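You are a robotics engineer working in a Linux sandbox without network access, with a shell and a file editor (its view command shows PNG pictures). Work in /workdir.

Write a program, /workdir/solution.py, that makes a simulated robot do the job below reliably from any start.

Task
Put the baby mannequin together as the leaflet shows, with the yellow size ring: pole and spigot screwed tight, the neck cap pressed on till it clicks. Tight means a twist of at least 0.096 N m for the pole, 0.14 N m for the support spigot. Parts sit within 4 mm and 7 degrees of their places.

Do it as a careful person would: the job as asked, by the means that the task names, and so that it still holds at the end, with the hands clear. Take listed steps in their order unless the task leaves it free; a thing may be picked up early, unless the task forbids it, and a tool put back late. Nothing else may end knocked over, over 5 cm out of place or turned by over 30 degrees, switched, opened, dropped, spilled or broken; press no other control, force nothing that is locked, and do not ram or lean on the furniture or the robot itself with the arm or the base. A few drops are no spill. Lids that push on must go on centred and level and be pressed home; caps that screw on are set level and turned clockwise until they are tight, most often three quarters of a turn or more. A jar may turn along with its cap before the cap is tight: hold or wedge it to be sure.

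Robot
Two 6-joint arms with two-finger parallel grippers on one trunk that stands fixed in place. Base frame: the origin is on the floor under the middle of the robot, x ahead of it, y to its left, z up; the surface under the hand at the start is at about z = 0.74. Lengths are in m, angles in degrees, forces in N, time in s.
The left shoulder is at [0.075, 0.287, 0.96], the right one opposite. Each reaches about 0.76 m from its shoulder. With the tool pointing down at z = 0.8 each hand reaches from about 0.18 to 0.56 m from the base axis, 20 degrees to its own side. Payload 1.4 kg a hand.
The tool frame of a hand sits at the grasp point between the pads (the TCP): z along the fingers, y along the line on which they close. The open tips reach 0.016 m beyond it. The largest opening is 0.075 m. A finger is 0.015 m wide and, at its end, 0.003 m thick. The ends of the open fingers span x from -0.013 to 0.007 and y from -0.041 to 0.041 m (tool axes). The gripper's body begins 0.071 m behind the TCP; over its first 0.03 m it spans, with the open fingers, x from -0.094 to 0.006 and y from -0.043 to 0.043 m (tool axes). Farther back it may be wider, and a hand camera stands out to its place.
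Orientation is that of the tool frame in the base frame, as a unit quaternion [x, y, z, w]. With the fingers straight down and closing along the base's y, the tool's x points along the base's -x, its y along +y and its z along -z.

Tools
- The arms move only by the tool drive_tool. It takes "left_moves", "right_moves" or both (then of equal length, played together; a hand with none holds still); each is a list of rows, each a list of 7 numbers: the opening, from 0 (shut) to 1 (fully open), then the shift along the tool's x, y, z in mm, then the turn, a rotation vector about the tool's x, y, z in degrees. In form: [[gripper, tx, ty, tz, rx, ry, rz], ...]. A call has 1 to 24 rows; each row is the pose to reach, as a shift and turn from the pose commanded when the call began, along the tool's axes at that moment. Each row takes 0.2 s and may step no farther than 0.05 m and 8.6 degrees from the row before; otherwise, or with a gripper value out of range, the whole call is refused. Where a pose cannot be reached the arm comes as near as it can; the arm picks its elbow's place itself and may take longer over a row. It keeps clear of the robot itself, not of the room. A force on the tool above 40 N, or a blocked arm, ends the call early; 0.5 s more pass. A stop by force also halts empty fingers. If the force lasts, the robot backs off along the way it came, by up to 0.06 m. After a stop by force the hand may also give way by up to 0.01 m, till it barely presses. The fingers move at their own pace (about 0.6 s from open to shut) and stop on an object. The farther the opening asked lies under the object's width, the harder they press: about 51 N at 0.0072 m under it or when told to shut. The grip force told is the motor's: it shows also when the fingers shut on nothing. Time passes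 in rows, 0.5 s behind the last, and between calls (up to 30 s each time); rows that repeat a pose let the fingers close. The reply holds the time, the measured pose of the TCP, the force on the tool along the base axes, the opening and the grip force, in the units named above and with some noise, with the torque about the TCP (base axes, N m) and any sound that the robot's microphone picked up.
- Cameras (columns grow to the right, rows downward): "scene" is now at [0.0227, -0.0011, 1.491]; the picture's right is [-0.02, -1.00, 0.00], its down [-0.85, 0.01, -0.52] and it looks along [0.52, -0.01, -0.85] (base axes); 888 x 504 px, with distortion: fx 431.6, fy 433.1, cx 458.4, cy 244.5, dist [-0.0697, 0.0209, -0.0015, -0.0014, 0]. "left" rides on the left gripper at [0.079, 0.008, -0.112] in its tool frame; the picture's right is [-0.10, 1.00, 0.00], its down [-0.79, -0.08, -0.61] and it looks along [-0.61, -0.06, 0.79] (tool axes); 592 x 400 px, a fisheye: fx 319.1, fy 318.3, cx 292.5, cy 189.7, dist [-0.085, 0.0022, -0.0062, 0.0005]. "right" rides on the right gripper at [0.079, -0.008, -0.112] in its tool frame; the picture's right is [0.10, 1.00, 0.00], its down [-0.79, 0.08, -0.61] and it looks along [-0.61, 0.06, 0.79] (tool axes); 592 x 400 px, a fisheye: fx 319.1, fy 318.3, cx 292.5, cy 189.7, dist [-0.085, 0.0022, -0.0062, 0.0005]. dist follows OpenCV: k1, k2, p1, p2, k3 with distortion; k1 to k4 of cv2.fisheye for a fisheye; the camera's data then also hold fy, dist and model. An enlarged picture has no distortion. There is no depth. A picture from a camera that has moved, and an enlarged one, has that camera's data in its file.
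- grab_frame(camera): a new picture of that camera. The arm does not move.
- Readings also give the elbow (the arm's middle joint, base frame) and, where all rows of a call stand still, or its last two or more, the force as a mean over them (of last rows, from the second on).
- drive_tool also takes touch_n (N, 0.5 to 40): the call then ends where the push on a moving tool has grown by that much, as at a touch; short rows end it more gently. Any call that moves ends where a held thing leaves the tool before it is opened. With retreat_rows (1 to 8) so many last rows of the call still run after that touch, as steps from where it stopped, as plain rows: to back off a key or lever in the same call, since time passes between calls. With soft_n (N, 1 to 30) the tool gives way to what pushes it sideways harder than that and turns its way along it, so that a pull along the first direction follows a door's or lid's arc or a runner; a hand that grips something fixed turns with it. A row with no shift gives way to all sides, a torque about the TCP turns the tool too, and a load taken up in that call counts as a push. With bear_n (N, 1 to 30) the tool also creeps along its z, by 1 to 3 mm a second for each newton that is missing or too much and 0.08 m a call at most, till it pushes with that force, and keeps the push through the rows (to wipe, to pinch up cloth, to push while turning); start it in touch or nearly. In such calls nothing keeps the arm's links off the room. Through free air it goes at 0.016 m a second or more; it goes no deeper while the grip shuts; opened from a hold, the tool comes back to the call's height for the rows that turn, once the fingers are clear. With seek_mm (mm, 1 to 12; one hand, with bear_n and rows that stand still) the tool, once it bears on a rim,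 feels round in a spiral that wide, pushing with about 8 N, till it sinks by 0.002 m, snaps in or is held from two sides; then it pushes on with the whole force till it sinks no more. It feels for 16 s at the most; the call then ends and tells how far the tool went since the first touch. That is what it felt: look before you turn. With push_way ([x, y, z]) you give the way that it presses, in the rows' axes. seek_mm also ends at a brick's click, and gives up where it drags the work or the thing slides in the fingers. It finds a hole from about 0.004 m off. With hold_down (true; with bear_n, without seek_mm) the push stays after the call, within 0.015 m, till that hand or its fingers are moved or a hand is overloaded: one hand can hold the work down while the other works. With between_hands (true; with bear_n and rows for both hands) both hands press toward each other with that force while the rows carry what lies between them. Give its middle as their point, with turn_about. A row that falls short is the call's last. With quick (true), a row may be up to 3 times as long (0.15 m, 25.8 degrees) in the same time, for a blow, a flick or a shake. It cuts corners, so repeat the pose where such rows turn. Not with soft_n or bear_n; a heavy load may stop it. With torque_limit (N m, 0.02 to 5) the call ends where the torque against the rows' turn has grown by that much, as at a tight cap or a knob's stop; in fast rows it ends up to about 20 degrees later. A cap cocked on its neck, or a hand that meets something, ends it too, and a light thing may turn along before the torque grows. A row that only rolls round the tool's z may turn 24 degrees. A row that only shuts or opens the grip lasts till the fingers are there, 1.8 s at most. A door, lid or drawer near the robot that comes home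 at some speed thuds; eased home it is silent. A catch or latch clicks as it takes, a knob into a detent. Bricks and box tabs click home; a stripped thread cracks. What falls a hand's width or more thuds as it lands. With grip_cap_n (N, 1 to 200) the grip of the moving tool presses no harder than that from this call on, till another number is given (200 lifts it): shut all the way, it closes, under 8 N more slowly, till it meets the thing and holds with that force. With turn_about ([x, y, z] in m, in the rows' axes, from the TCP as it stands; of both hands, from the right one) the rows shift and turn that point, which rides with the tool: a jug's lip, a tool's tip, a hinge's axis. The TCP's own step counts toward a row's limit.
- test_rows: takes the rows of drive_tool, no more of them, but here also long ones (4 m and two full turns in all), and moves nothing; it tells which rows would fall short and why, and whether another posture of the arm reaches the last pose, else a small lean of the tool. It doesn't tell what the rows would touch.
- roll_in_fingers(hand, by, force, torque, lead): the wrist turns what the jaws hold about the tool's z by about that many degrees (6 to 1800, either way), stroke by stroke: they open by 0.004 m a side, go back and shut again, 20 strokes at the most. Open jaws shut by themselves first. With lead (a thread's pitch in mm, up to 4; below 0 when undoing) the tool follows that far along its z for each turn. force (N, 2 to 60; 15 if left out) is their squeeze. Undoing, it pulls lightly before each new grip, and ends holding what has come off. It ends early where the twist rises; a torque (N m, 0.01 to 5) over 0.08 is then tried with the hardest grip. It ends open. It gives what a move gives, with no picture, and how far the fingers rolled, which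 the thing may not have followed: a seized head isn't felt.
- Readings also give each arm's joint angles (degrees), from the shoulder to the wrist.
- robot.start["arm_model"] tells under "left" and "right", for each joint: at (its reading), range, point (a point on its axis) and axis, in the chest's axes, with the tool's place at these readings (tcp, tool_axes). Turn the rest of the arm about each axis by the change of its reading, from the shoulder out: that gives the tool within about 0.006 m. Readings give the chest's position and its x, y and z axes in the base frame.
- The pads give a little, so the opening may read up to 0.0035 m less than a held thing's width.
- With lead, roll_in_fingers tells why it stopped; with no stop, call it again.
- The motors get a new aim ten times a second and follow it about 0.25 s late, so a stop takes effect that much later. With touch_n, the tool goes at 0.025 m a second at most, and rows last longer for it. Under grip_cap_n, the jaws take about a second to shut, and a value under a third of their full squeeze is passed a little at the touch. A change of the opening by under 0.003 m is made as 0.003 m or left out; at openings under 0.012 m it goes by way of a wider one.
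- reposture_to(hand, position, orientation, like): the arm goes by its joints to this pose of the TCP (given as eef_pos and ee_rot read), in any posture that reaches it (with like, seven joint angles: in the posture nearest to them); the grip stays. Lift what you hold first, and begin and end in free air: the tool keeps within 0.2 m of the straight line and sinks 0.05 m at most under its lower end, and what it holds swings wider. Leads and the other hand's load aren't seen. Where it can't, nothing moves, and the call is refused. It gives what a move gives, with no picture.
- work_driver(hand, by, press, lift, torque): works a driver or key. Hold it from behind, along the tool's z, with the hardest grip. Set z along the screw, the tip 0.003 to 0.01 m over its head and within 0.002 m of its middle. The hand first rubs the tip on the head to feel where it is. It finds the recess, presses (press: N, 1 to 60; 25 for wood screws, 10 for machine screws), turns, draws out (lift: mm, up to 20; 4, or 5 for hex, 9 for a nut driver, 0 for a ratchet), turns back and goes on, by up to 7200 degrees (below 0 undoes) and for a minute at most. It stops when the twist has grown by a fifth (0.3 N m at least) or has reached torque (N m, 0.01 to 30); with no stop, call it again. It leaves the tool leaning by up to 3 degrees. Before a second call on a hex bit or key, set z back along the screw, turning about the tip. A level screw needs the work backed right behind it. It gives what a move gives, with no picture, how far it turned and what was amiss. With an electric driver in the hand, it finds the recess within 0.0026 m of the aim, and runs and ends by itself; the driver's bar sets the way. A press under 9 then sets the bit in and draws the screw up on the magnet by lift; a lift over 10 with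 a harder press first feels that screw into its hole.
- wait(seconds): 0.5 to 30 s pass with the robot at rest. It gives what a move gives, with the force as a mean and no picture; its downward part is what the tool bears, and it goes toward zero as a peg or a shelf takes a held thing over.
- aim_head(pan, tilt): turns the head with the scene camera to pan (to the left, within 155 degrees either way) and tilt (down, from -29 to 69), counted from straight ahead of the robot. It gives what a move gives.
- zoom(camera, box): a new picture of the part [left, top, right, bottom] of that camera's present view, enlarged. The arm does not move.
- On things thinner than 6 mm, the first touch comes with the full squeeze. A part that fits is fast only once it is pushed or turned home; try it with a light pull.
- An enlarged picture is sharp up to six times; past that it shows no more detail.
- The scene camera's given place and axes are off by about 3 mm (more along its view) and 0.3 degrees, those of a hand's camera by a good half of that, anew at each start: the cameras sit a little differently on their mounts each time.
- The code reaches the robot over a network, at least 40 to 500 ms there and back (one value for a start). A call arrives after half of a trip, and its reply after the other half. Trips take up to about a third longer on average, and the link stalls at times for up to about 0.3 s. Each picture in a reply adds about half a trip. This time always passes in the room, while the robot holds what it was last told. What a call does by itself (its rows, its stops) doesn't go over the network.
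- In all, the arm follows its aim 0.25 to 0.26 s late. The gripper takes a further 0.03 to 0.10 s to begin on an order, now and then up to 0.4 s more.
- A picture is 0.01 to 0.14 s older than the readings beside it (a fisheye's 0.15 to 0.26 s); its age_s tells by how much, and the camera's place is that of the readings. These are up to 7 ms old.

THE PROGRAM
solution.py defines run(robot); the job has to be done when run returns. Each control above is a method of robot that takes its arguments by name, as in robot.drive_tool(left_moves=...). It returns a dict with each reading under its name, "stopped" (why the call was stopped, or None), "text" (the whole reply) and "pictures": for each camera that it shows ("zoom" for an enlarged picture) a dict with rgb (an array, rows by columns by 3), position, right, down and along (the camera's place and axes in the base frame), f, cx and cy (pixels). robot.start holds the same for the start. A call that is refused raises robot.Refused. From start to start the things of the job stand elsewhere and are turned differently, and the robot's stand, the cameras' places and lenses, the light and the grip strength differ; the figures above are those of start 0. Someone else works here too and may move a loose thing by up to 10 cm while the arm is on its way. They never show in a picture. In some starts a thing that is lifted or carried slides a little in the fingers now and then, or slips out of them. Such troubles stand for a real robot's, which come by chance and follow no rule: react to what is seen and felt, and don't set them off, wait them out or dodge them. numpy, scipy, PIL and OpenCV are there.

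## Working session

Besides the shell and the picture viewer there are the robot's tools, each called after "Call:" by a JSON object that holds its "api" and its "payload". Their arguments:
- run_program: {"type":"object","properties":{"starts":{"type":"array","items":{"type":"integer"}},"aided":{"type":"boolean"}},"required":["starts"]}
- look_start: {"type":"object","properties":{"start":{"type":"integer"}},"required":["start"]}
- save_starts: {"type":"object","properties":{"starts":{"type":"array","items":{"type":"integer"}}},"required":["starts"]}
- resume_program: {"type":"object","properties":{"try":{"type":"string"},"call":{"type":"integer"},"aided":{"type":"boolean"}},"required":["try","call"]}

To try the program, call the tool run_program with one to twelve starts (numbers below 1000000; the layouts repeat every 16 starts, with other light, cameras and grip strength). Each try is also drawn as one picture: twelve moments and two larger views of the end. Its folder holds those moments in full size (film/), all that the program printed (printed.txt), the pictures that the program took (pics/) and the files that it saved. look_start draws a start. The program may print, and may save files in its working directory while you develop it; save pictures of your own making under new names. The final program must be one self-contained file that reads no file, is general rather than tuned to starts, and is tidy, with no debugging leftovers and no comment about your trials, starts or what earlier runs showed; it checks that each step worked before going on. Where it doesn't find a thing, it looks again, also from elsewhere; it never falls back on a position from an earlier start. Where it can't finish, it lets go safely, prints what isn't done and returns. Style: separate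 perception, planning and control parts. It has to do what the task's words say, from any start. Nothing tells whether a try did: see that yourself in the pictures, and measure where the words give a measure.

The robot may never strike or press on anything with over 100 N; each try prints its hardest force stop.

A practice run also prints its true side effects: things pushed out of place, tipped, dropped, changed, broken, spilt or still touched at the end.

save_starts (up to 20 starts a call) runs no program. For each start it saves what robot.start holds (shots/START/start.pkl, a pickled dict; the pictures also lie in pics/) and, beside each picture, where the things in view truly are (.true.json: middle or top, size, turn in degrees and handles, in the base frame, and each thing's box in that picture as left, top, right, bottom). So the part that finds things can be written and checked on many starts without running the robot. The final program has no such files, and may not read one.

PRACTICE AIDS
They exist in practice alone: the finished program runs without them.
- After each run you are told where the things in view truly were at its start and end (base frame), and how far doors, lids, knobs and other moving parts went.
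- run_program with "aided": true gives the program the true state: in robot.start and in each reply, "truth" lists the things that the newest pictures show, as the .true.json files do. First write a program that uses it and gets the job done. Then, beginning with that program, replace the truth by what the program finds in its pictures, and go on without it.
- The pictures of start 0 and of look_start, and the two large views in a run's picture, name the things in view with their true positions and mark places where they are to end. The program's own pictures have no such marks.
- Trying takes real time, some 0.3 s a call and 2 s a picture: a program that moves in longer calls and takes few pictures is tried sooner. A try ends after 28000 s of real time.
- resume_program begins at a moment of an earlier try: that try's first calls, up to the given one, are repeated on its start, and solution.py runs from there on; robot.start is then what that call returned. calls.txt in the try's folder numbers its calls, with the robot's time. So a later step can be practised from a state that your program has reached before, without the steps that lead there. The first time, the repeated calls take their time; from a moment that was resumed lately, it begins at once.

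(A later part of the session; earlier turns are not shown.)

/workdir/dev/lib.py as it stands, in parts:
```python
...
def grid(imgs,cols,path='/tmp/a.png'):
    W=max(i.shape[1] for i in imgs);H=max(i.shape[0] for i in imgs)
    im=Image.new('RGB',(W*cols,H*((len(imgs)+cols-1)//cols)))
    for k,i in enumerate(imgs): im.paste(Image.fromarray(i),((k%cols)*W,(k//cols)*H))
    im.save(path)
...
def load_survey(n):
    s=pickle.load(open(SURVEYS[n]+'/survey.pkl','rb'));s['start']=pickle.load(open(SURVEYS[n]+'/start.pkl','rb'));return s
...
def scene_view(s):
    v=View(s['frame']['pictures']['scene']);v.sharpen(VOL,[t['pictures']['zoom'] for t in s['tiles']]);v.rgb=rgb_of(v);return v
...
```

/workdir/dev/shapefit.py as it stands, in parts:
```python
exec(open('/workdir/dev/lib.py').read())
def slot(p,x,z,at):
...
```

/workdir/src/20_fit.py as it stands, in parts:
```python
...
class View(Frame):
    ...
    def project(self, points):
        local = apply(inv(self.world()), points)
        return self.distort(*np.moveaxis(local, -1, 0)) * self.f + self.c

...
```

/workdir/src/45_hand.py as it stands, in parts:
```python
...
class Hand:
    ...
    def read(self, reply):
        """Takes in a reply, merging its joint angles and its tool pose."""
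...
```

```bash
cd /workdir && cat src/46_find.py; cat dev/lib.py; cat dev/harness.py; cat dev/build.sh; ls exp runs | head -80
```

```text
# ======================================================================================
# Perception: finding the things
# ======================================================================================

# For each material, the range of warmth, brightness and greenness in which it shows, the table's being zero.
LOOKS = np.array([[(-0.15, 0.14), (-1.3, 0.6), (-0.1, 0.1)], [(0.41, 0.68), (-0.8, 0.9), (-0.04, 0.12)],
                  [(0.93, 1.8), (-1.2, 0.5), (-0.12, 0.14)], [(0.7, 2.6), (-1.2, 0.8), (0.17, 0.9)],
                  [(-1.2, -0.21), (-1.6, 0.2), (-0.25, 0.02)], [(0.7, 1.0), (-0.7, 0.6), (-0.04, 0.15)],
                  [(0.15, 0.42), (-3, -0.15), (-0.08, 0.05)], [(0.14, 0.41), (-1.3, 1.2), (-0.06, 0.05)],
                  [(0.27, 0.48), (-0.3, 0.9), (-0.05, 0.05)], [(9, 9), (9, 9), (9, 9)]], np.float32)
BLUR = np.array([0.07, 0.25, 0.04], np.float32)
# How far glare widens these ranges downward and upward.
GLARE = np.array([(0.2, 0, 0), (0, 0, 0.1)], np.float32)
# How well a spot counts as explained by each material, whatever it looks like.
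CREDIT = np.array([0, 0.4, 0.4, 0.4, 0.4, 0.4, 0.4, 0.6, 0.9, 0.75])
# The least that a pose stays in doubt.
FLOOR = np.diag(np.repeat([0.3 * MM, 0.3 * DEG], 3) ** 2)


def disc(cells):
    return cv2.getStructuringElement(cv2.MORPH_ELLIPSE, (int(cells) | 1,) * 2)


class Table:
    """A map of the table's top: how far in from its edge each spot is, and where clutter lies."""
    CELL, SIZE, CORNER = 0.004, (350, 500), np.array([0.0, -1.0])

    def __init__(self, view):
        spots = np.moveaxis(np.indices(self.SIZE), 0, -1) * self.CELL + self.CORNER
        self.points = np.dstack([spots, np.full(self.SIZE, TABLE_Z)])
        tones = view.sample(view.project(self.points))[..., :3]
        middle = (np.abs(spots - (0.55, 0)) < (0.2, 0.45)).all(-1)
        plain = (np.abs(tones - np.median(tones[middle], 0)) < (0.13, 0.7, 0.06)).all(-1).astype(np.uint8)
        _, patches, sizes, _ = cv2.connectedComponentsWithStats(cv2.morphologyEx(plain, cv2.MORPH_OPEN, disc(7)))
        large = (patches > 0) & (sizes[patches, cv2.CC_STAT_AREA] * self.CELL ** 2 > 0.008)
        top = cv2.fillConvexPoly(np.zeros_like(plain), cv2.convexHull(cv2.findNonZero(large.astype(np.uint8))), 1)
        self.inside = self.CELL * np.subtract(*(cv2.distanceTransform(m, cv2.DIST_L2, 5) for m in (top, 1 - top)))
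        self.clutter = np.zeros(self.SIZE, bool)

    def index(self, points):
        cells = ((points[..., :2] - self.CORNER) / self.CELL).round().astype(int)
        return tuple(np.moveaxis(cells.clip(0, np.array(self.SIZE) - 1), -1, 0))

    def mark_clutter(self, evidence):
        """Takes for clutter the unknown patches in a view that are wider than any small part."""
        spots, shown = evidence.spots(self.points)
        strange = shown & np.isinf(evidence.depth[spots]) & (evidence.likeness[spots, TABLE] < 0.4)
        cores = cv2.erode((strange | (self.inside < 0.01)).astype(np.uint8), disc(0.1 / self.CELL))
        self.clutter = cv2.dilate(cores & (self.inside > 0.02), disc(0.13 / self.CELL)) > 0

    def relief(self, bodies, highest=0.02):
        """The height of the table and of the things on it, as far as these are flat."""
        heights = np.full(self.SIZE, TABLE_Z)
        for body in bodies:
            if body.name in FLAT or highest > 0.02:
                points = apply(body.world(), cloud(body.shape))
                points = points[points[:, 2] < TABLE_Z + highest]
                np.maximum.at(heights, self.index(points), points[:, 2])
        return heights

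    def hideouts(self, search):
        """Points of the table where a thing may lie that a search has not found."""
        unknown = (self.inside > 0.01) & ~self.clutter & (self.relief(search.known, 1.0) == TABLE_Z)
        for evidence in search.evidence:
            spots, shown = evidence.spots(self.points)
            unknown &= ~(shown & np.isinf(evidence.depth[spots]) & (evidence.likeness[spots, TABLE] > 0.6))
        unknown = cv2.erode((unknown & (self.points[..., 0] < 0.78)).astype(np.uint8), disc(3)) > 0
        return self.points[unknown] + UP * 0.01


class Evidence:
    """What each spot of a view looks like, and how well the things known so far explain it."""

    def __init__(self, view, table, known):
        self.view, self.eye, self.step = view, view.eye(), max(2, int(view.f[0] / 450))
        self.size = view.size // self.step
        whole = view.tones[:self.size[1] * self.step, :self.size[0] * self.step]
        tones = cv2.resize(whole, self.size.tolist(), interpolation=cv2.INTER_AREA).reshape(-1, 4)
        pixels = np.indices(self.size[::-1])[::-1].reshape(2, -1).T * self.step + (self.step - 1) / 2
        self.rays = view.rays(pixels)
        self.ground = self.eye + self.rays * ((TABLE_Z - self.eye[2]) / np.minimum(self.rays[:, 2:], -1e-3))
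        cells = table.index(self.ground)
        self.on_table = (table.inside[cells] > 0.006) & ~table.clutter[cells] & view.shows(pixels)
        self.depth, self.material = np.full(len(pixels), np.inf), np.where(self.on_table, TABLE, OTHER)
        for body in view.screens + list(known):
            self.add(body)
        bare = tones[self.material == TABLE, :3] if (self.material == TABLE).any() else tones[:, :3]
        glare, tones = tones[:, 3:], tones[:, :3] - np.median(bare, 0)
        self.likeness = np.stack([(np.minimum(tones - low + glare * GLARE[0], high - tones + glare * GLARE[1])
                                   / BLUR + 0.5).clip(0, 1).prod(1) for low, high in LOOKS.transpose(0, 2, 1)], 1)

    def add(self, body):
        back = inv(body.world())
        depth, face = body.shape.cast(apply(back, self.eye), self.rays @ back[:3, :3].T)
        nearer = depth < self.depth
        self.depth[nearer], self.material[nearer] = depth[nearer], body.shape.material[face[nearer]]

    def spots(self, points):
        pixels = self.view.project(points)
        shown = self.view.shows(pixels, self.step)
        column, row = np.moveaxis((pixels * shown[..., None] + 0.5).astype(int) // self.step, -1, 0)
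        return row * self.size[0] + column, shown

    def surplus(self, spots, material):
        """How much better a material would explain these spots than what is thought to be there."""
        present = self.material[spots]
        return self.likeness[spots, material] - np.maximum(self.likeness[spots, present], CREDIT[present])

    def weigh(self, points, areas, material):
        """For each set of points, the area by which they explain the view better, and the area that shows."""
        (spots, shown), depth = self.spots(points), norm(points - self.eye)
        areas = (((self.eye - points) * areas).sum(-1) / depth).clip(0) * (shown & (depth < self.depth[spots]))
        return (areas * self.surplus(spots, material)).sum(1), areas.sum(1)


@functools.cache
def sample_of(shape, count=220):
    """Points on the outside of a shape, their areas as vectors, and their materials; the shape shows an area of 1."""
    points, faces = shape.surface(count)
    seen = np.zeros(count, bool)
    for way in unit(np.array(list(itertools.product((-1, 0.1, 1), repeat=3)))):
        eye = shape.centre + way
        seen |= shape.cast(eye, unit(points - eye))[0] > norm(points - eye) - 1e-4
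    return points[seen], shape.normals[faces[seen]] * 4 / seen.sum(), shape.material[faces[seen]]


class Search:
    """Looks in some views for things that the known ones do not explain."""

    def __init__(self, views, table, known):
        self.views, self.table, self.known = views, table, list(known)
        self.evidence = [Evidence(view, table, known) for view in views]
        self.random = np.random.default_rng(len(views))

    def weigh(self, shape, T):
        points, areas, material = sample_of(shape)
        points, areas = (a @ np.swapaxes(T[:, :3, :3], 1, 2) for a in (points, areas))
        return np.sum([e.weigh(points + T[:, None, :3, 3], areas, material) for e in self.evidence], 0)

    def _settle(self, shape, R, middles, relief, eyes):
        """Poses with these axes that slide along their lines of sight till they rest on something."""
        spokes = (sample_of(shape)[0] - shape.centre) @ np.swapaxes(R, 1, 2)
        for _ in range(2):
            points = middles[:, None] + spokes
            clearance = (points[..., 2] - relief[self.table.index(points)]).min(1)
            middles = middles - (middles - eyes) * (clearance / (middles - eyes)[:, 2])[:, None]
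        return poses(R, middles - R @ shape.centre)

    def _seeds(self, shape, count):
        """Points at table level, and the eyes that see the shape's main colour there."""
        material, rows = np.bincount(shape.material, shape.areas).argmax(), []
        for e in self.evidence:
            spots = np.flatnonzero(e.on_table & (e.ground[:, 0] < 0.95))
            spots = spots[e.surplus(spots, material) > 0.45]
            rows.append(np.c_[e.ground[spots], np.tile(e.eye, (len(spots), 1))])
        rows = np.concatenate(rows)
        return np.hsplit(self.random.choice(rows, count) if len(rows) else rows, 2)

    def _likelihood(self, name, T):
        """How likely a thing is to rest in these poses: the lower, the likelier, and on the table only."""
        middles = T[:, :3, :3] @ SHAPES[name].centre + T[:, :3, 3]
        raised = (middles[:, 2] - apply(RESTS[name][0], SHAPES[name].centre)[2]).clip(0) / SHAPES[name].radius
        return (self.table.inside[self.table.index(middles)] > -0.008) / (1 + 0.25 * raised)

    @staticmethod
    def _distinct(name, T, worth, count, apart):
        """The best poses, but none that differs little from a better one, and not all at one place."""
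        shape, ways, R = SHAPES[name], SYMMETRY.get(name, 0), T[:, :3, :3]
        facing = R[:, :, 0] if ways == 1 else (R[:, :, 0, None] * R[:, None, :, 0]).reshape(-1, 9) * (ways > 0)
        marks = np.c_[(R @ shape.centre + T[:, :3, 3]) / shape.radius, R[:, :, 2], facing]
        worth, keep = worth.copy(), []
        while worth.max() > 0 and len(keep) < count:
            keep.append(worth.argmax())
            gaps = marks - marks[keep[-1]]
            worth *= (norm(gaps) > apart) * np.where(norm(gaps[:, :3]) < 1.5, 1 - 1.2 / count, 1)
        return keep

    def guesses(self, name, tilted):
        """The poses that explain the most: as the thing usually rests, or tilted anyhow."""
        shape, random = SHAPES[name], self.random
        relief = cv2.erode(self.table.relief(self.known), disc(3))
        middles, eyes = self._seeds(shape, 3000 if tilted else 1500)
        middles = middles + random.normal(0, 0.5 * shape.radius, middles.shape) * random.random((len(middles), 1)) * (1, 1, 0)
        rests = random.choice(np.array(RESTS[name])[:, :3, :3], len(middles))
        R = rotations(UP, random.uniform(0, 2 * np.pi, len(middles))) @ rests
        if tilted and len(R):
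            R[::2] = Rotation.random(len(R[::2]), random).as_matrix()
        T, worth = np.zeros((0, 4, 4)), np.zeros(0)
        for size, count in zip(np.geomspace(1, 0.05, 20), np.geomspace(200, 30, 20)):
            if not len(R):
                return []
            tries = self._settle(shape, R, middles, relief, eyes)
            T, worth = np.r_[T, tries], np.r_[worth, self.weigh(shape, tries)[0] * self._likelihood(name, tries)]
            keep = self._distinct(name, T, worth, count, (0.2 if tilted else 0.03) + size / 2)
            T, worth, eyes, copies = T[keep], worth[keep], self.evidence[0].eye, np.repeat(T[keep], 6, 0)
            turns = random.normal(0, 0.4 * size, (len(copies), 3)) * (tilted, tilted, 1)
            R = rotations(EX, turns[:, 0]) @ rotations(EY, turns[:, 1]) @ rotations(UP, turns[:, 2]) @ copies[:, :3, :3]
            middles = copies[:, :3, :3] @ shape.centre + copies[:, :3, 3]
            middles[:, :2] += random.normal(0, 0.3 * size * shape.radius, (len(R), 2))
        keep = self._distinct(name, T, worth, *((12, 0.5) if tilted else (6, 0.06)))
        return [T[k] for k in keep if worth[k] > 0.4 * worth.max()]

    def judge(self, name, T, tilted):
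        """Fits a guess to the edges: how good it then is, and the thing."""
        body = Body(name, SHAPES[name], T)
        if tilted:
            body.loosen((4, 4, 2), 8)
        else:
            body.T[2, 3] = TABLE_Z
            body.loosen((8, 8, 0.2), (0.1, 0.1, 10))
        fit = Fit(self.views, [body], [Prior(body, body.spread)], self.known, max(4 * MM, 0.12 * body.shape.radius), 70)
        body.spread = fit.spread_of(body) + FLOOR
        gain, shown = self.weigh(body.shape, body.T[None])[:, 0] + 1e-9
        body.marks = fit.support()[0], gain / shown, shown
        sure = fit.support()[0] * (gain > 0.2 * shown) * (gain > (0.3 * min(len(self.views), 3) if tilted else 0.06))
        return sure ** 2 * gain / shown ** 0.5 * self._likelihood(name, body.T[None])[0], sure, gain, body

    def gather(self, names, least=0.55):
        """Finds a thing for each name, the surest first, and gives the names that are left."""
        names, anyhow = list(names), False
        while names:
            offers, left = [], len(names)
            for name in dict.fromkeys(names):
                tilted = anyhow or name in LYING
                offers += [self.judge(name, T, tilted) for T in self.guesses(name, tilted)]
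            passed = set()
            for _, sure, gain, body in sorted(offers, key=lambda offer: -offer[0]):
                if sure > least and body.name in names and body.name not in passed:
                    passed.add(body.name)
                    if self.weigh(body.shape, body.T[None])[0, 0] > 0.75 * gain:
                        names.remove(body.name)
                        self.add(body)
            if len(names) == left and (anyhow or set(names) <= set(LYING)):
                break
            anyhow = len(names) == left
        return names

    def add(self, body):
        self.known.append(body)
        for evidence in self.evidence:
            evidence.add(body)
import glob,os,pickle,json,time,sys
import numpy as np
from PIL import Image
np.set_printoptions(precision=3,suppress=True,linewidth=170)
for _f in sorted(glob.glob('/workdir/src/*.py')): exec(compile(open(_f).read(),_f,'exec'))
def loadpic(path):
    p=json.load(open(path[:-4]+'.json'));p={k:(np.array(v) if isinstance(v,list) else v) for k,v in p.items()}
    p['rgb']=np.array(Image.open(path).convert('RGB'));return p
def mkview(p,*a):
    v=View(p,*a);v.rgb=p['rgb'];return v
def draw(view,bodies,fit=None,scale=1,crop=None,scenery=()):
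    img=cv2.resize(view.rgb,None,fx=scale,fy=scale,interpolation=cv2.INTER_CUBIC);allp=[]
    for b in bodies:
        es=[e for e in fit.edges if e.view is view and e.body is b] if fit else [Edges(view,b,list(bodies)+list(scenery),.002,300)]
        for e in es:
            if not e.count: continue
            P=view.project(apply(b.world(),e.local));allp.append(P);fo=e.found if fit else np.ones(len(P))
            for p,f in zip(P,fo): cv2.circle(img,tuple(int(x) for x in ((p+.5)*scale-.5)*16),14,(0,255,0) if f>.4 else (255,0,0),-1,cv2.LINE_AA,4)
    if crop and allp:
        P=np.concatenate(allp);c=(P.min(0)+P.max(0))/2*scale
        img=cv2.getRectSubPix(img,crop,(float(int(c[0])),float(int(c[1]))))
    return img
def grid(imgs,cols,path='/tmp/a.png'):
    W=max(i.shape[1] for i in imgs);H=max(i.shape[0] for i in imgs)
    im=Image.new('RGB',(W*cols,H*((len(imgs)+cols-1)//cols)))
    for k,i in enumerate(imgs): im.paste(Image.fromarray(i),((k%cols)*W,(k//cols)*H))
    im.save(path)
NAMES={'mannequin foot':'foot','cover ring':'cover','yellow size ring':'yellow','hip piece':'hip','waist piece':'waist','chest piece':'chest','neck piece':'neck','mannequin arm':'arm','pole':'pole','support spigot':'spigot','neck cap':'cap','peg board':'board','arm holder':'holder','blue size ring':'blue'}
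class Fake:
    def __init__(s,start): s.start=start
def note(*a): print(*a)
def layout_truth(s):
    out=[]
    for f in glob.glob(f'/workdir/shots/{s}/pics/*.true.json'):
        d=json.load(open(f))
        for t in (d if isinstance(d,list) else d['things']):
            if t['name'] in NAMES and not any(o['name']==t['name'] and o['centre']==t['centre'] for o in out): out.append(t)
    return out
def fake_cell(s,rng):
    c=Cell(Fake(pickle.load(open(f'/workdir/shots/{s}/start.pkl','rb'))))
    for t in layout_truth(s):
        n=NAMES[t['name']]
        if n=='arm': rest=RESTS[n][0 if t['tilt']>101 else 6 if t['tilt']<80 else rng.choice([3,9])];yaw=rng.uniform(0,6.3)
        elif n in('pole','spigot'): rest=RESTS[n][0];yaw=rng.uniform(0,6.3)
        else: rest=RESTS[n][0];yaw=t['yaw']*DEG
        c.things.append(Body(n,SHAPES[n],pose(rot(UP*yaw),(*t['centre'][:2],0))@rest))
    return c
SURVEYS={int(d.split('start')[1]):d for d in glob.glob('/workdir/runs/02[89]_start*')}
def load_survey(n):
    s=pickle.load(open(SURVEYS[n]+'/survey.pkl','rb'));s['start']=pickle.load(open(SURVEYS[n]+'/start.pkl','rb'));return s
VOL=np.array(list(itertools.product((.24,.85),(-.58,.7),(.74,.88))))
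def scene_view(s):
    v=View(s['frame']['pictures']['scene']);v.sharpen(VOL,[t['pictures']['zoom'] for t in s['tiles']]);v.rgb=rgb_of(v);return v
def err(b,tr):
    ts=[t for t in tr if NAMES[t['name']]==b.name]
    if not ts: return '-'
    t=min(ts,key=lambda t:norm(t['centre']-b.middle()));e=(b.middle()-t['centre'])/MM;w=SYMMETRY.get(b.name,0)
    return f"e{norm(e[:2]):.0f},{e[2]:.0f} t{np.degrees(angle(b.world()[:3,2],UP))-t['tilt']:.0f}"+(f" y{np.degrees(wrap(yaw_of(b.world())-t['yaw']*DEG,2*np.pi/w)):.0f}" if w else '')
def offline_cell(s):
    c=Cell(Fake(s['start']))
    for h in c.hands: h.read(s['parked'])
    v=scene_view(s);v.screens=[Body(b.name,b.shape,b.world()) for h in c.hands for b in h.bodies()];return c,v
def rgb_of(v):
    w,b,g=cv2.split(v.tones)[:3];m=b-g/3;return (np.exp(cv2.merge([m+w/2,m+g,m-w/2]))-10).clip(0,255).astype(np.uint8)
class Replay:
    def __init__(s,d): s.d=d;s.start=d['start'];s.pic={'scene':d['frame']}
    def grab_frame(s,camera): return s.pic[camera]
def offline_survey(n,hands=True):
    s=load_survey(n);r=Replay(s);c=Cell(r)
    for h in c.hands: h.read(s['parked'])
    def overview():
        v=c.view();v.sharpen(c.WORKPLACE,[t['pictures']['zoom'] for t in s['tiles']]);v.rgb=rgb_of(v);return v
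    c.overview=overview;views=[c.survey()];c.first=list(c.things)
    if hands:
        for h in c.hands:
            mounted=False
            for name,reading,f in s['hands']:
                if name!=h.name: continue
                for x in c.hands: x.read(reading)
                r.pic[name]=f;mounted=mounted or c.find_mount(h);v=c.locate(h)
                if v: v.rgb=f['pictures'][name]['rgb'];views.append(v)
            for x in c.hands: x.read(s['parked'])
    return c,views
def brief(bodies,tr,every=False):
    msg=''
    for b in bodies:
        e=err(b,tr);nums=[abs(float(x)) for x in __import__('re').findall(r'-?\d+',e)]
        if every or b.name in LYING or b.marks[0]<.6 or b.marks[1]<.4 or (nums and (nums[0]>12 or max(nums[1:])>3)): msg+=f' | {b.name} {" ".join(str(int(100*m)) for m in b.marks)} {e}'
    return msg+f' ({len(bodies)})'

# ---------------------------------------------------------------- dev harness
import pickle, os, time, sys
from PIL import Image
np.set_printoptions(precision=2, suppress=True, linewidth=170)
NAMES={'mannequin foot':'foot','cover ring':'cover','yellow size ring':'yellow','hip piece':'hip','waist piece':'waist','chest piece':'chest','neck piece':'neck','mannequin arm':'arm','pole':'pole','support spigot':'spigot','neck cap':'cap','peg board':'board','arm holder':'holder','blue size ring':'blue'}
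_out=open('out.txt','w');_print=print
def _r(x): return round(float(x),2) if isinstance(x,(float,np.floating)) else type(x)(_r(y) for y in x) if isinstance(x,(list,tuple)) else x
def print(*a): _print(*[_r(x) for x in a],file=_out,flush=True)
class Spy:
    def __init__(s,robot): s.r=robot;s.start=robot.start;s.Refused=robot.Refused;s.n=0;s.log=[];s.truth=robot.start.get('truth');s.last=robot.start;s.seen={};s.spent={};s.t0=time.time()
    def __getattr__(s,k):
        def f(**a):
            t=time.time();r=getattr(s.r,k)(**a);s.n+=1;s.last=r;u=s.spent.setdefault(k,[0,0]);u[0]+=1;u[1]+=time.time()-t
            if r.get('truth'):
                s.truth=r['truth']
                for t in r['truth']: s.seen[NAMES.get(t['name'])]=t
            s.log.append((s.n,k,a,{x:y for x,y in r.items() if x!='pictures'}));return r
        return f
_vi=View.__init__
def _keep(self,picture,*a): _vi(self,picture,*a);self.rgb=picture['rgb'];self.picture=picture
View.__init__=_keep
def draw(view,fit=None,bodies=(),scale=1):
    img=cv2.resize(view.rgb,None,fx=scale,fy=scale,interpolation=cv2.INTER_CUBIC)
    es=[e for e in fit.edges if e.view is view] if fit else [Edges(view,b,list(bodies),.002,300) for b in bodies]
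    for e in es:
        if not e.count: continue
        P=view.project(apply(e.body.world(),e.local));fo=e.found if fit else np.ones(len(P))
        for p,f in zip(P,fo): cv2.circle(img,tuple(int(x) for x in ((p+.5)*scale-.5)*16),14,(0,255,0) if f>.4 else (255,0,0),-1,cv2.LINE_AA,4)
    return img
def sheet(name,imgs,cols=None):
    cols=cols or len(imgs);rows=[imgs[i:i+cols] for i in range(0,len(imgs),cols)]
    im=Image.new('RGB',(max(sum(i.shape[1] for i in r) for r in rows),sum(max(i.shape[0] for i in r) for r in rows)));y=0
    for r in rows:
        x=0
        for i in r: im.paste(Image.fromarray(i),(x,y));x+=i.shape[1]
        y+=max(i.shape[0] for i in r)
    im.save(name+'.jpg',quality=88)
def from_truth(cell,truth):
    "bodies from the practice aid, refined on zooms"
    things=[];views=[]
    for t in truth:
        n=NAMES.get(t['name'])
        if not n: continue
        sh=SHAPES[n];R=rot(UP*t['yaw']*DEG);b=Body(n,sh,pose(R,np.array(t['centre'])-R@sh.centre));b.truth=t
        if t['tilt']==0: b.T[2,3]=TABLE_Z
        things.append(b)
    cell.things=things;up=[b for b in things if b.truth['tilt']==0]
    for b in things: b.view=cell.view(None,np.array(b.truth['centre']),2.4*b.shape.radius)
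    for reach in (.008,.002):
        Fit([b.view for b in up],up,[Prior(cell.head,[.004,.004,.008,.006,.006,.006])]+[Prior(b,[.0005,.0005,1e-5,1e-4,1e-4,.01]) for b in up],(),reach,80)
    for b in up: b.spread=np.diag(np.array([.0005,.0005,.0002,.003,.003,.01])**2)
    for b in things:
        if b in up: continue
        c=np.array(b.truth['centre']);best=[];v=b.view;arm=b.name=='arm'
        for yaw in np.arange(0,360,15)*DEG:
          for roll in (np.arange(0,360,30)*DEG if arm else [0]):
           for pitch in ([90] if arm and b.truth['tilt']>55 else [90,60,30,10] if arm else [b.truth['tilt']]):
            R=rot(UP*yaw)@rot(EY*pitch*DEG)@rot(UP*roll)@(rot(EY*13*DEG) if arm else np.eye(3))
            if abs(np.degrees(angle(R[:,2],UP))-b.truth['tilt'])>14: continue
            b.T=pose(R,c-R@b.shape.centre)
            if arm: sc=np.mean(v.sample(v.project(apply(b.T,cloud(b.shape,.01)))[None])[0][:,0])
            else: sc=np.mean(Edges(v,b,up,.0015,60).score[:,0])
            best.append((sc,b.T))
        best.sort(key=lambda x:-x[0]);res=[]
        for _,T in best[:16 if arm else 5]:
            mid=Frame(T@shift(b.shape.centre));b.parent=mid;b.T=shift(-b.shape.centre)
            f=Fit([v],[b],[Prior(mid,[.001]*3+[.3]*3)],up,reach=.012 if arm else .005,count=60)
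            res.append((f.support()[0]-abs(np.degrees(angle(b.world()[:3,2],UP))-b.truth['tilt'])/50,b.world()));b.parent=None
        res.sort(key=lambda x:-x[0]);b.T=res[0][1]
def vs_truth(spy,b):
    ts=[t for t in spy.truth or [] if NAMES.get(t['name'])==b.name]
    if not ts: return f'{b.name}: no truth'
    t=min(ts,key=lambda t:norm(t['centre']-b.middle()))
    return f"{b.name} true {t['centre']} tilt {t['tilt']} yaw {t['yaw']} | est-true {(b.middle()-t['centre'])/MM} tilt {np.degrees(angle(b.world()[:3,2],UP)):.1f} yaw {np.degrees(yaw_of(b.world())):.0f}"
def save_state(job,name):
    c=job.cell;fr={id(h.tool):h.name for h in c.hands};fr.update({id(b):i for i,b in enumerate(c.things)})
    d=dict(n=c.robot.n,head=c.head.T,things=[(b.name,b.T,b.spread,fr.get(id(b.parent))) for b in c.things],
      hands=[({k:getattr(h,k) for k in('errors','covariance','lash','mount','q','width')},fr.get(id(h.load)),{k:v for k,v in vars(job.drives[h]).items() if k not in('cell','hand')}) for h in c.hands],extra=getattr(job,'memory',None))
    pickle.dump(d,open(name+'.pkl','wb'));print(f'[saved {name} at call {c.robot.n}]')
def load_state(robot,path,make):
    d=pickle.load(open(path,'rb'));st=pickle.load(open(os.path.dirname(path)+'/start.pkl','rb'))
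    spy=Spy(robot);now=spy.start;spy.start=st;spy.n=d['n'];pickle.dump(st,open('start.pkl','wb'));job=make(spy);c=job.cell
    c.head=Frame(d['head']);c.things=[Body(n,SHAPES[n],T) for n,T,_,_ in d['things']]
    fr={h.name:h.tool for h in c.hands};fr.update(dict(enumerate(c.things)))
    for b,(_,_,sp,par) in zip(c.things,d['things']): b.spread=sp;b.parent=fr.get(par)
    for h,(v,load,dr) in zip(c.hands,d['hands']):
        vars(h).update(v);h.load=fr.get(load);vars(job.drives[h]).update({k:x for k,x in dr.items() if k in vars(job.drives[h])});h.read(now)
    if d['extra'] is not None: job.memory=d['extra']
    return job
def begin(robot,make):
    pickle.dump(robot.start,open('start.pkl','wb'));return make(Spy(robot))
def finish(job):
    r=job.cell.robot;pickle.dump(r.log,open('log.pkl','wb'));import resource
    print('real',round(time.time()-r.t0),'cpu',round(time.process_time()),'MB',resource.getrusage(0).ru_maxrss//1024,{k:(n,round(t)) for k,(n,t) in r.spent.items()})
def says(r): return ' | '.join(l for l in r['text'].split('\n') if not any(l.startswith(k) for k in('left_','right_','chest','head','time','truth')))[:600]
def note(*a): print(*a)
_pn={}
def picture(tag,views,fit=None,bodies=()):
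    _pn[tag]=_pn.get(tag,0)+1;sheet(f'{tag}_{_pn[tag]}',[draw(v,fit,bodies) for v in views])
def truth(cell,b):
    ts=[t for t in cell.robot.truth or [] if NAMES.get(t['name'])==b.name]
    if not ts: return f'<{b.name} ?>'
    t=min(ts,key=lambda t:norm(t['centre']-b.middle()))
    return f"<{b.name} {np.round(np.array(t['centre'])*1e3).astype(int)} y{t['yaw']:.0f} t{t['tilt']} err {np.round((b.middle()-t['centre'])/MM,1)}>"
#!/bin/bash
# dev/build.sh [experiment.py]: solution.py = src + (harness + experiment)
cd /workdir
if [ -n "$1" ]; then cat src/*.py dev/harness.py "$1" > solution.py; else cat src/*.py > solution.py; fi
python -c "import ast;ast.parse(open('solution.py').read())"
exp:
e1.py

runs:
002_start5
003_start5
004_start0
005_start0
005_start3
006_start0
007_start0
009_start0
009_start1
009_start13
009_start2
009_start3
009_start8
010_start16
010_start21
011_start0
012_start0
013_start0
014_start0
014_start21
015_start0
016_start0
017_start0
018_start0
019_start0
020_start0
021_start0
022_start0
023_start0
024_start0
025_start0
026_start0
026_start14
026_start4
027_start0
027_start14
027_start4
028_start32
028_start33
028_start34
028_start35
028_start36
028_start37
028_start38
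028_start39
029_start40
029_start41
029_start42
029_start43
029_start44
029_start45
029_start46
029_start47
```

```bash
cd /workdir && export OMP_NUM_THREADS=1 OPENBLAS_NUM_THREADS=1 && ls /tmp/known*.pkl && cat > /tmp/top.py <<'E'
exec(open('/workdir/dev/lib.py').read())
imgs=[]
for n in map(int,sys.argv[1:]):
    s=load_survey(n);v=scene_view(s)
    # top-down rectified view
    xs=np.arange(.88,.2,-.0016);ys=np.arange(.72,-.6,-.0016)
    P=np.stack([*np.meshgrid(xs,ys,indexing='ij'),np.full((len(xs),len(ys)),.75)],-1)
    img=cv2.remap(v.rgb,v.project(P).astype(np.float32),None,cv2.INTER_LINEAR)
    cv2.putText(img,str(n%16),(10,30),0,1,(255,0,0),2)
    for sy in (.3,-.3):
        for r in (.5,.6): cv2.circle(img,(int((.72-sy)/.0016),int((.88-.07)/.0016)),int(r/.0016),(255,255,0) if sy>0 else (0,255,0),1)
    imgs.append(img)
grid(imgs,2)
E
python /tmp/top.py 32 33 34 35 36 37 38 39
```

```text
/tmp/known32.pkl
/tmp/known33.pkl
/tmp/known34.pkl
/tmp/known35.pkl
/tmp/known36.pkl
/tmp/known37.pkl
/tmp/known38.pkl
/tmp/known39.pkl
/tmp/known40.pkl
/tmp/known41.pkl
/tmp/known42.pkl
/tmp/known43.pkl
/tmp/known44.pkl
/tmp/known45.pkl
/tmp/known46.pkl
/tmp/known47.pkl
```

View /tmp/a.png

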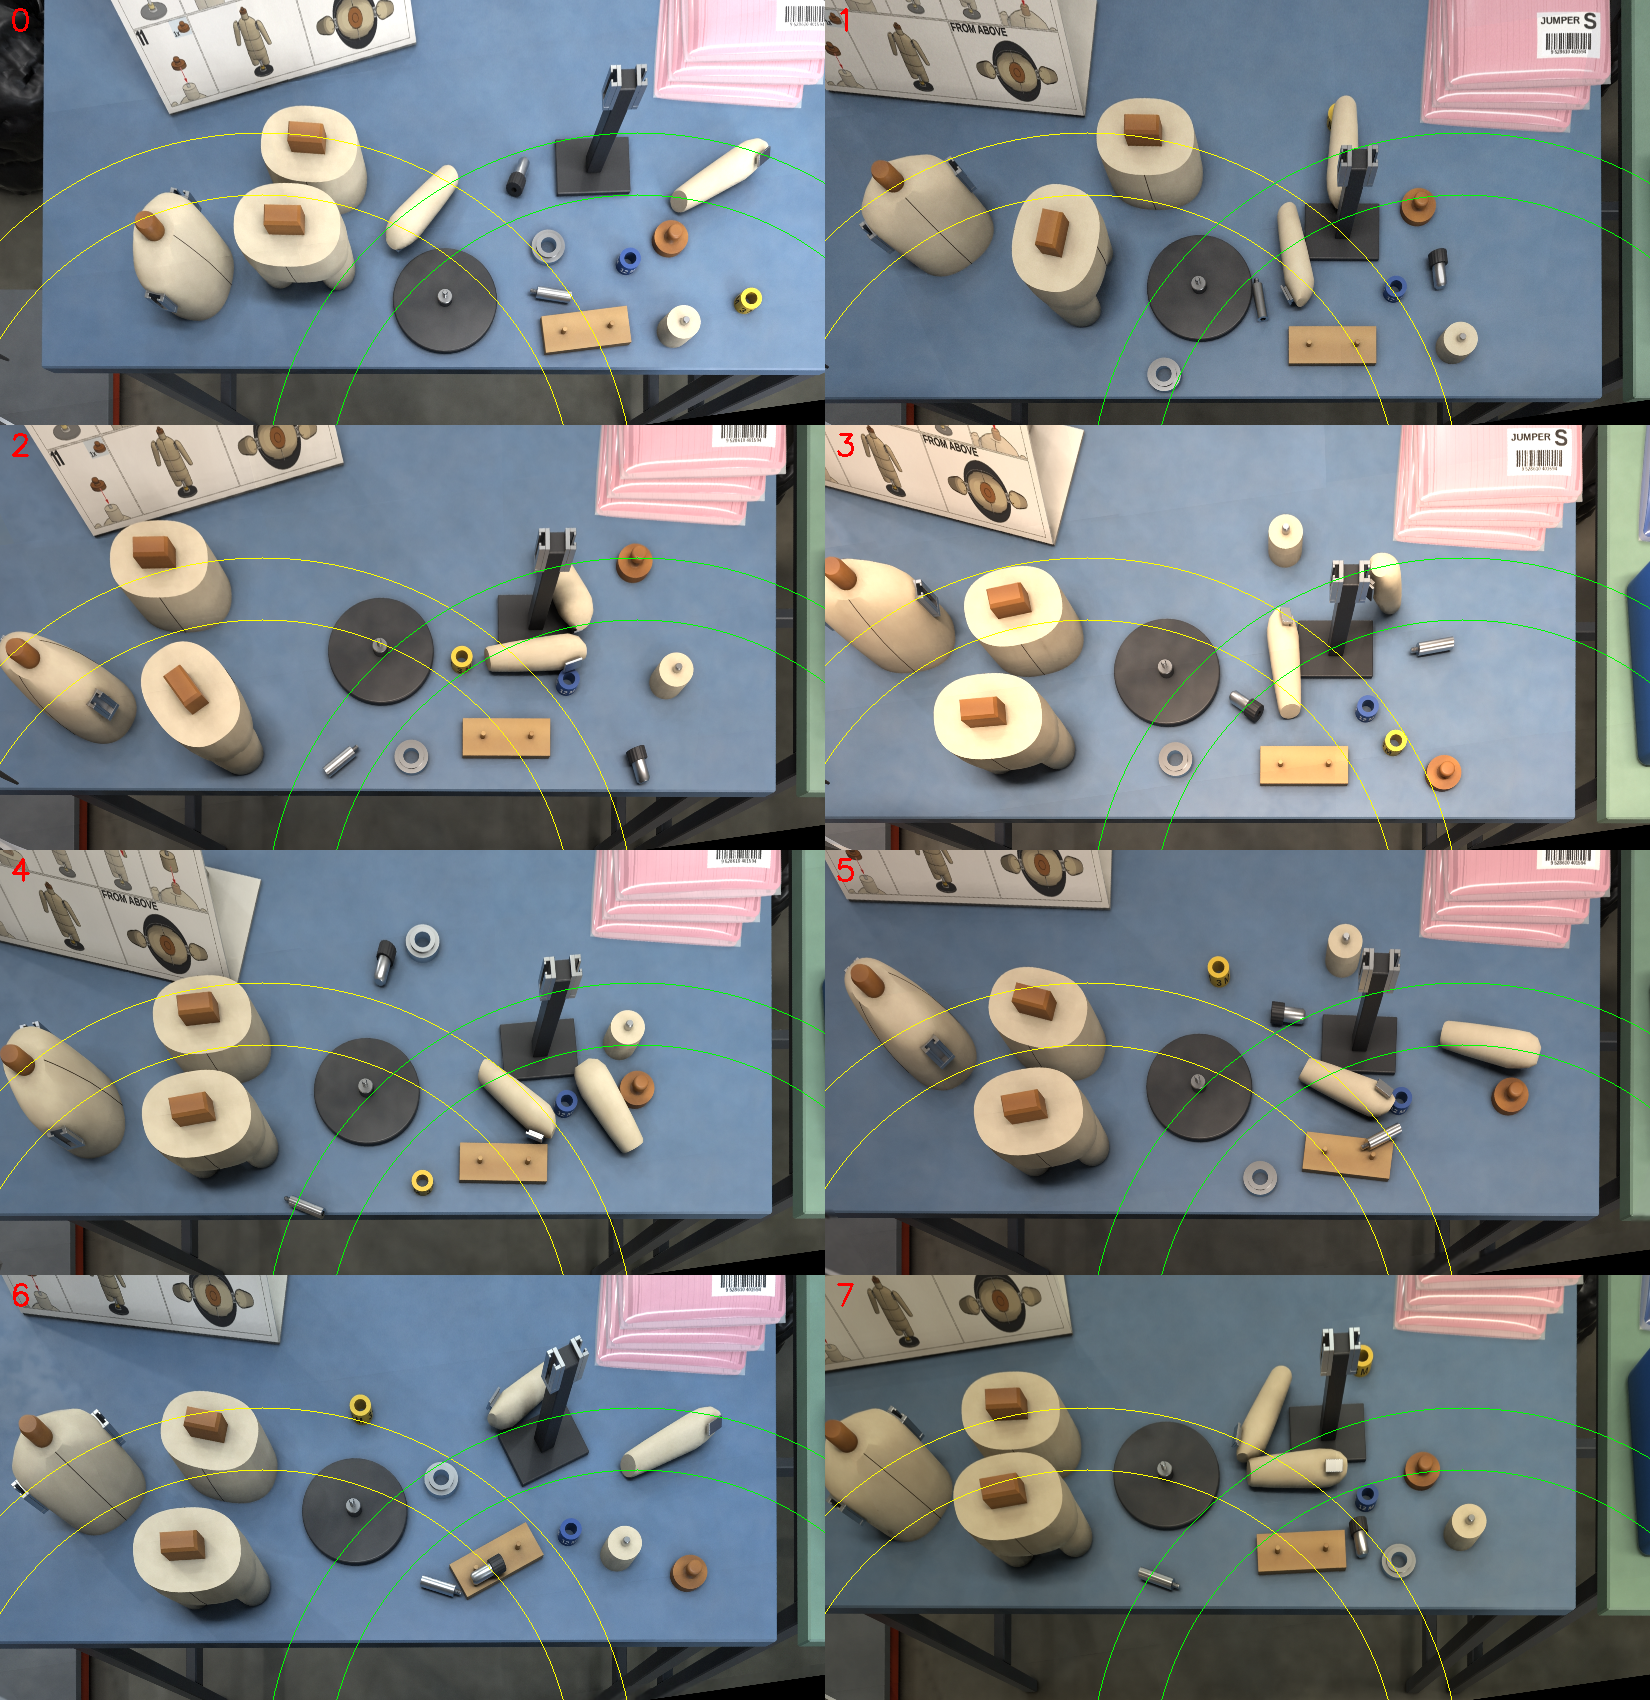

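```bash
cd /workdir && export OMP_NUM_THREADS=1 OPENBLAS_NUM_THREADS=1 && python /tmp/top.py 40 41 42 43 44 45 46 47
```

```text
(no output)
```

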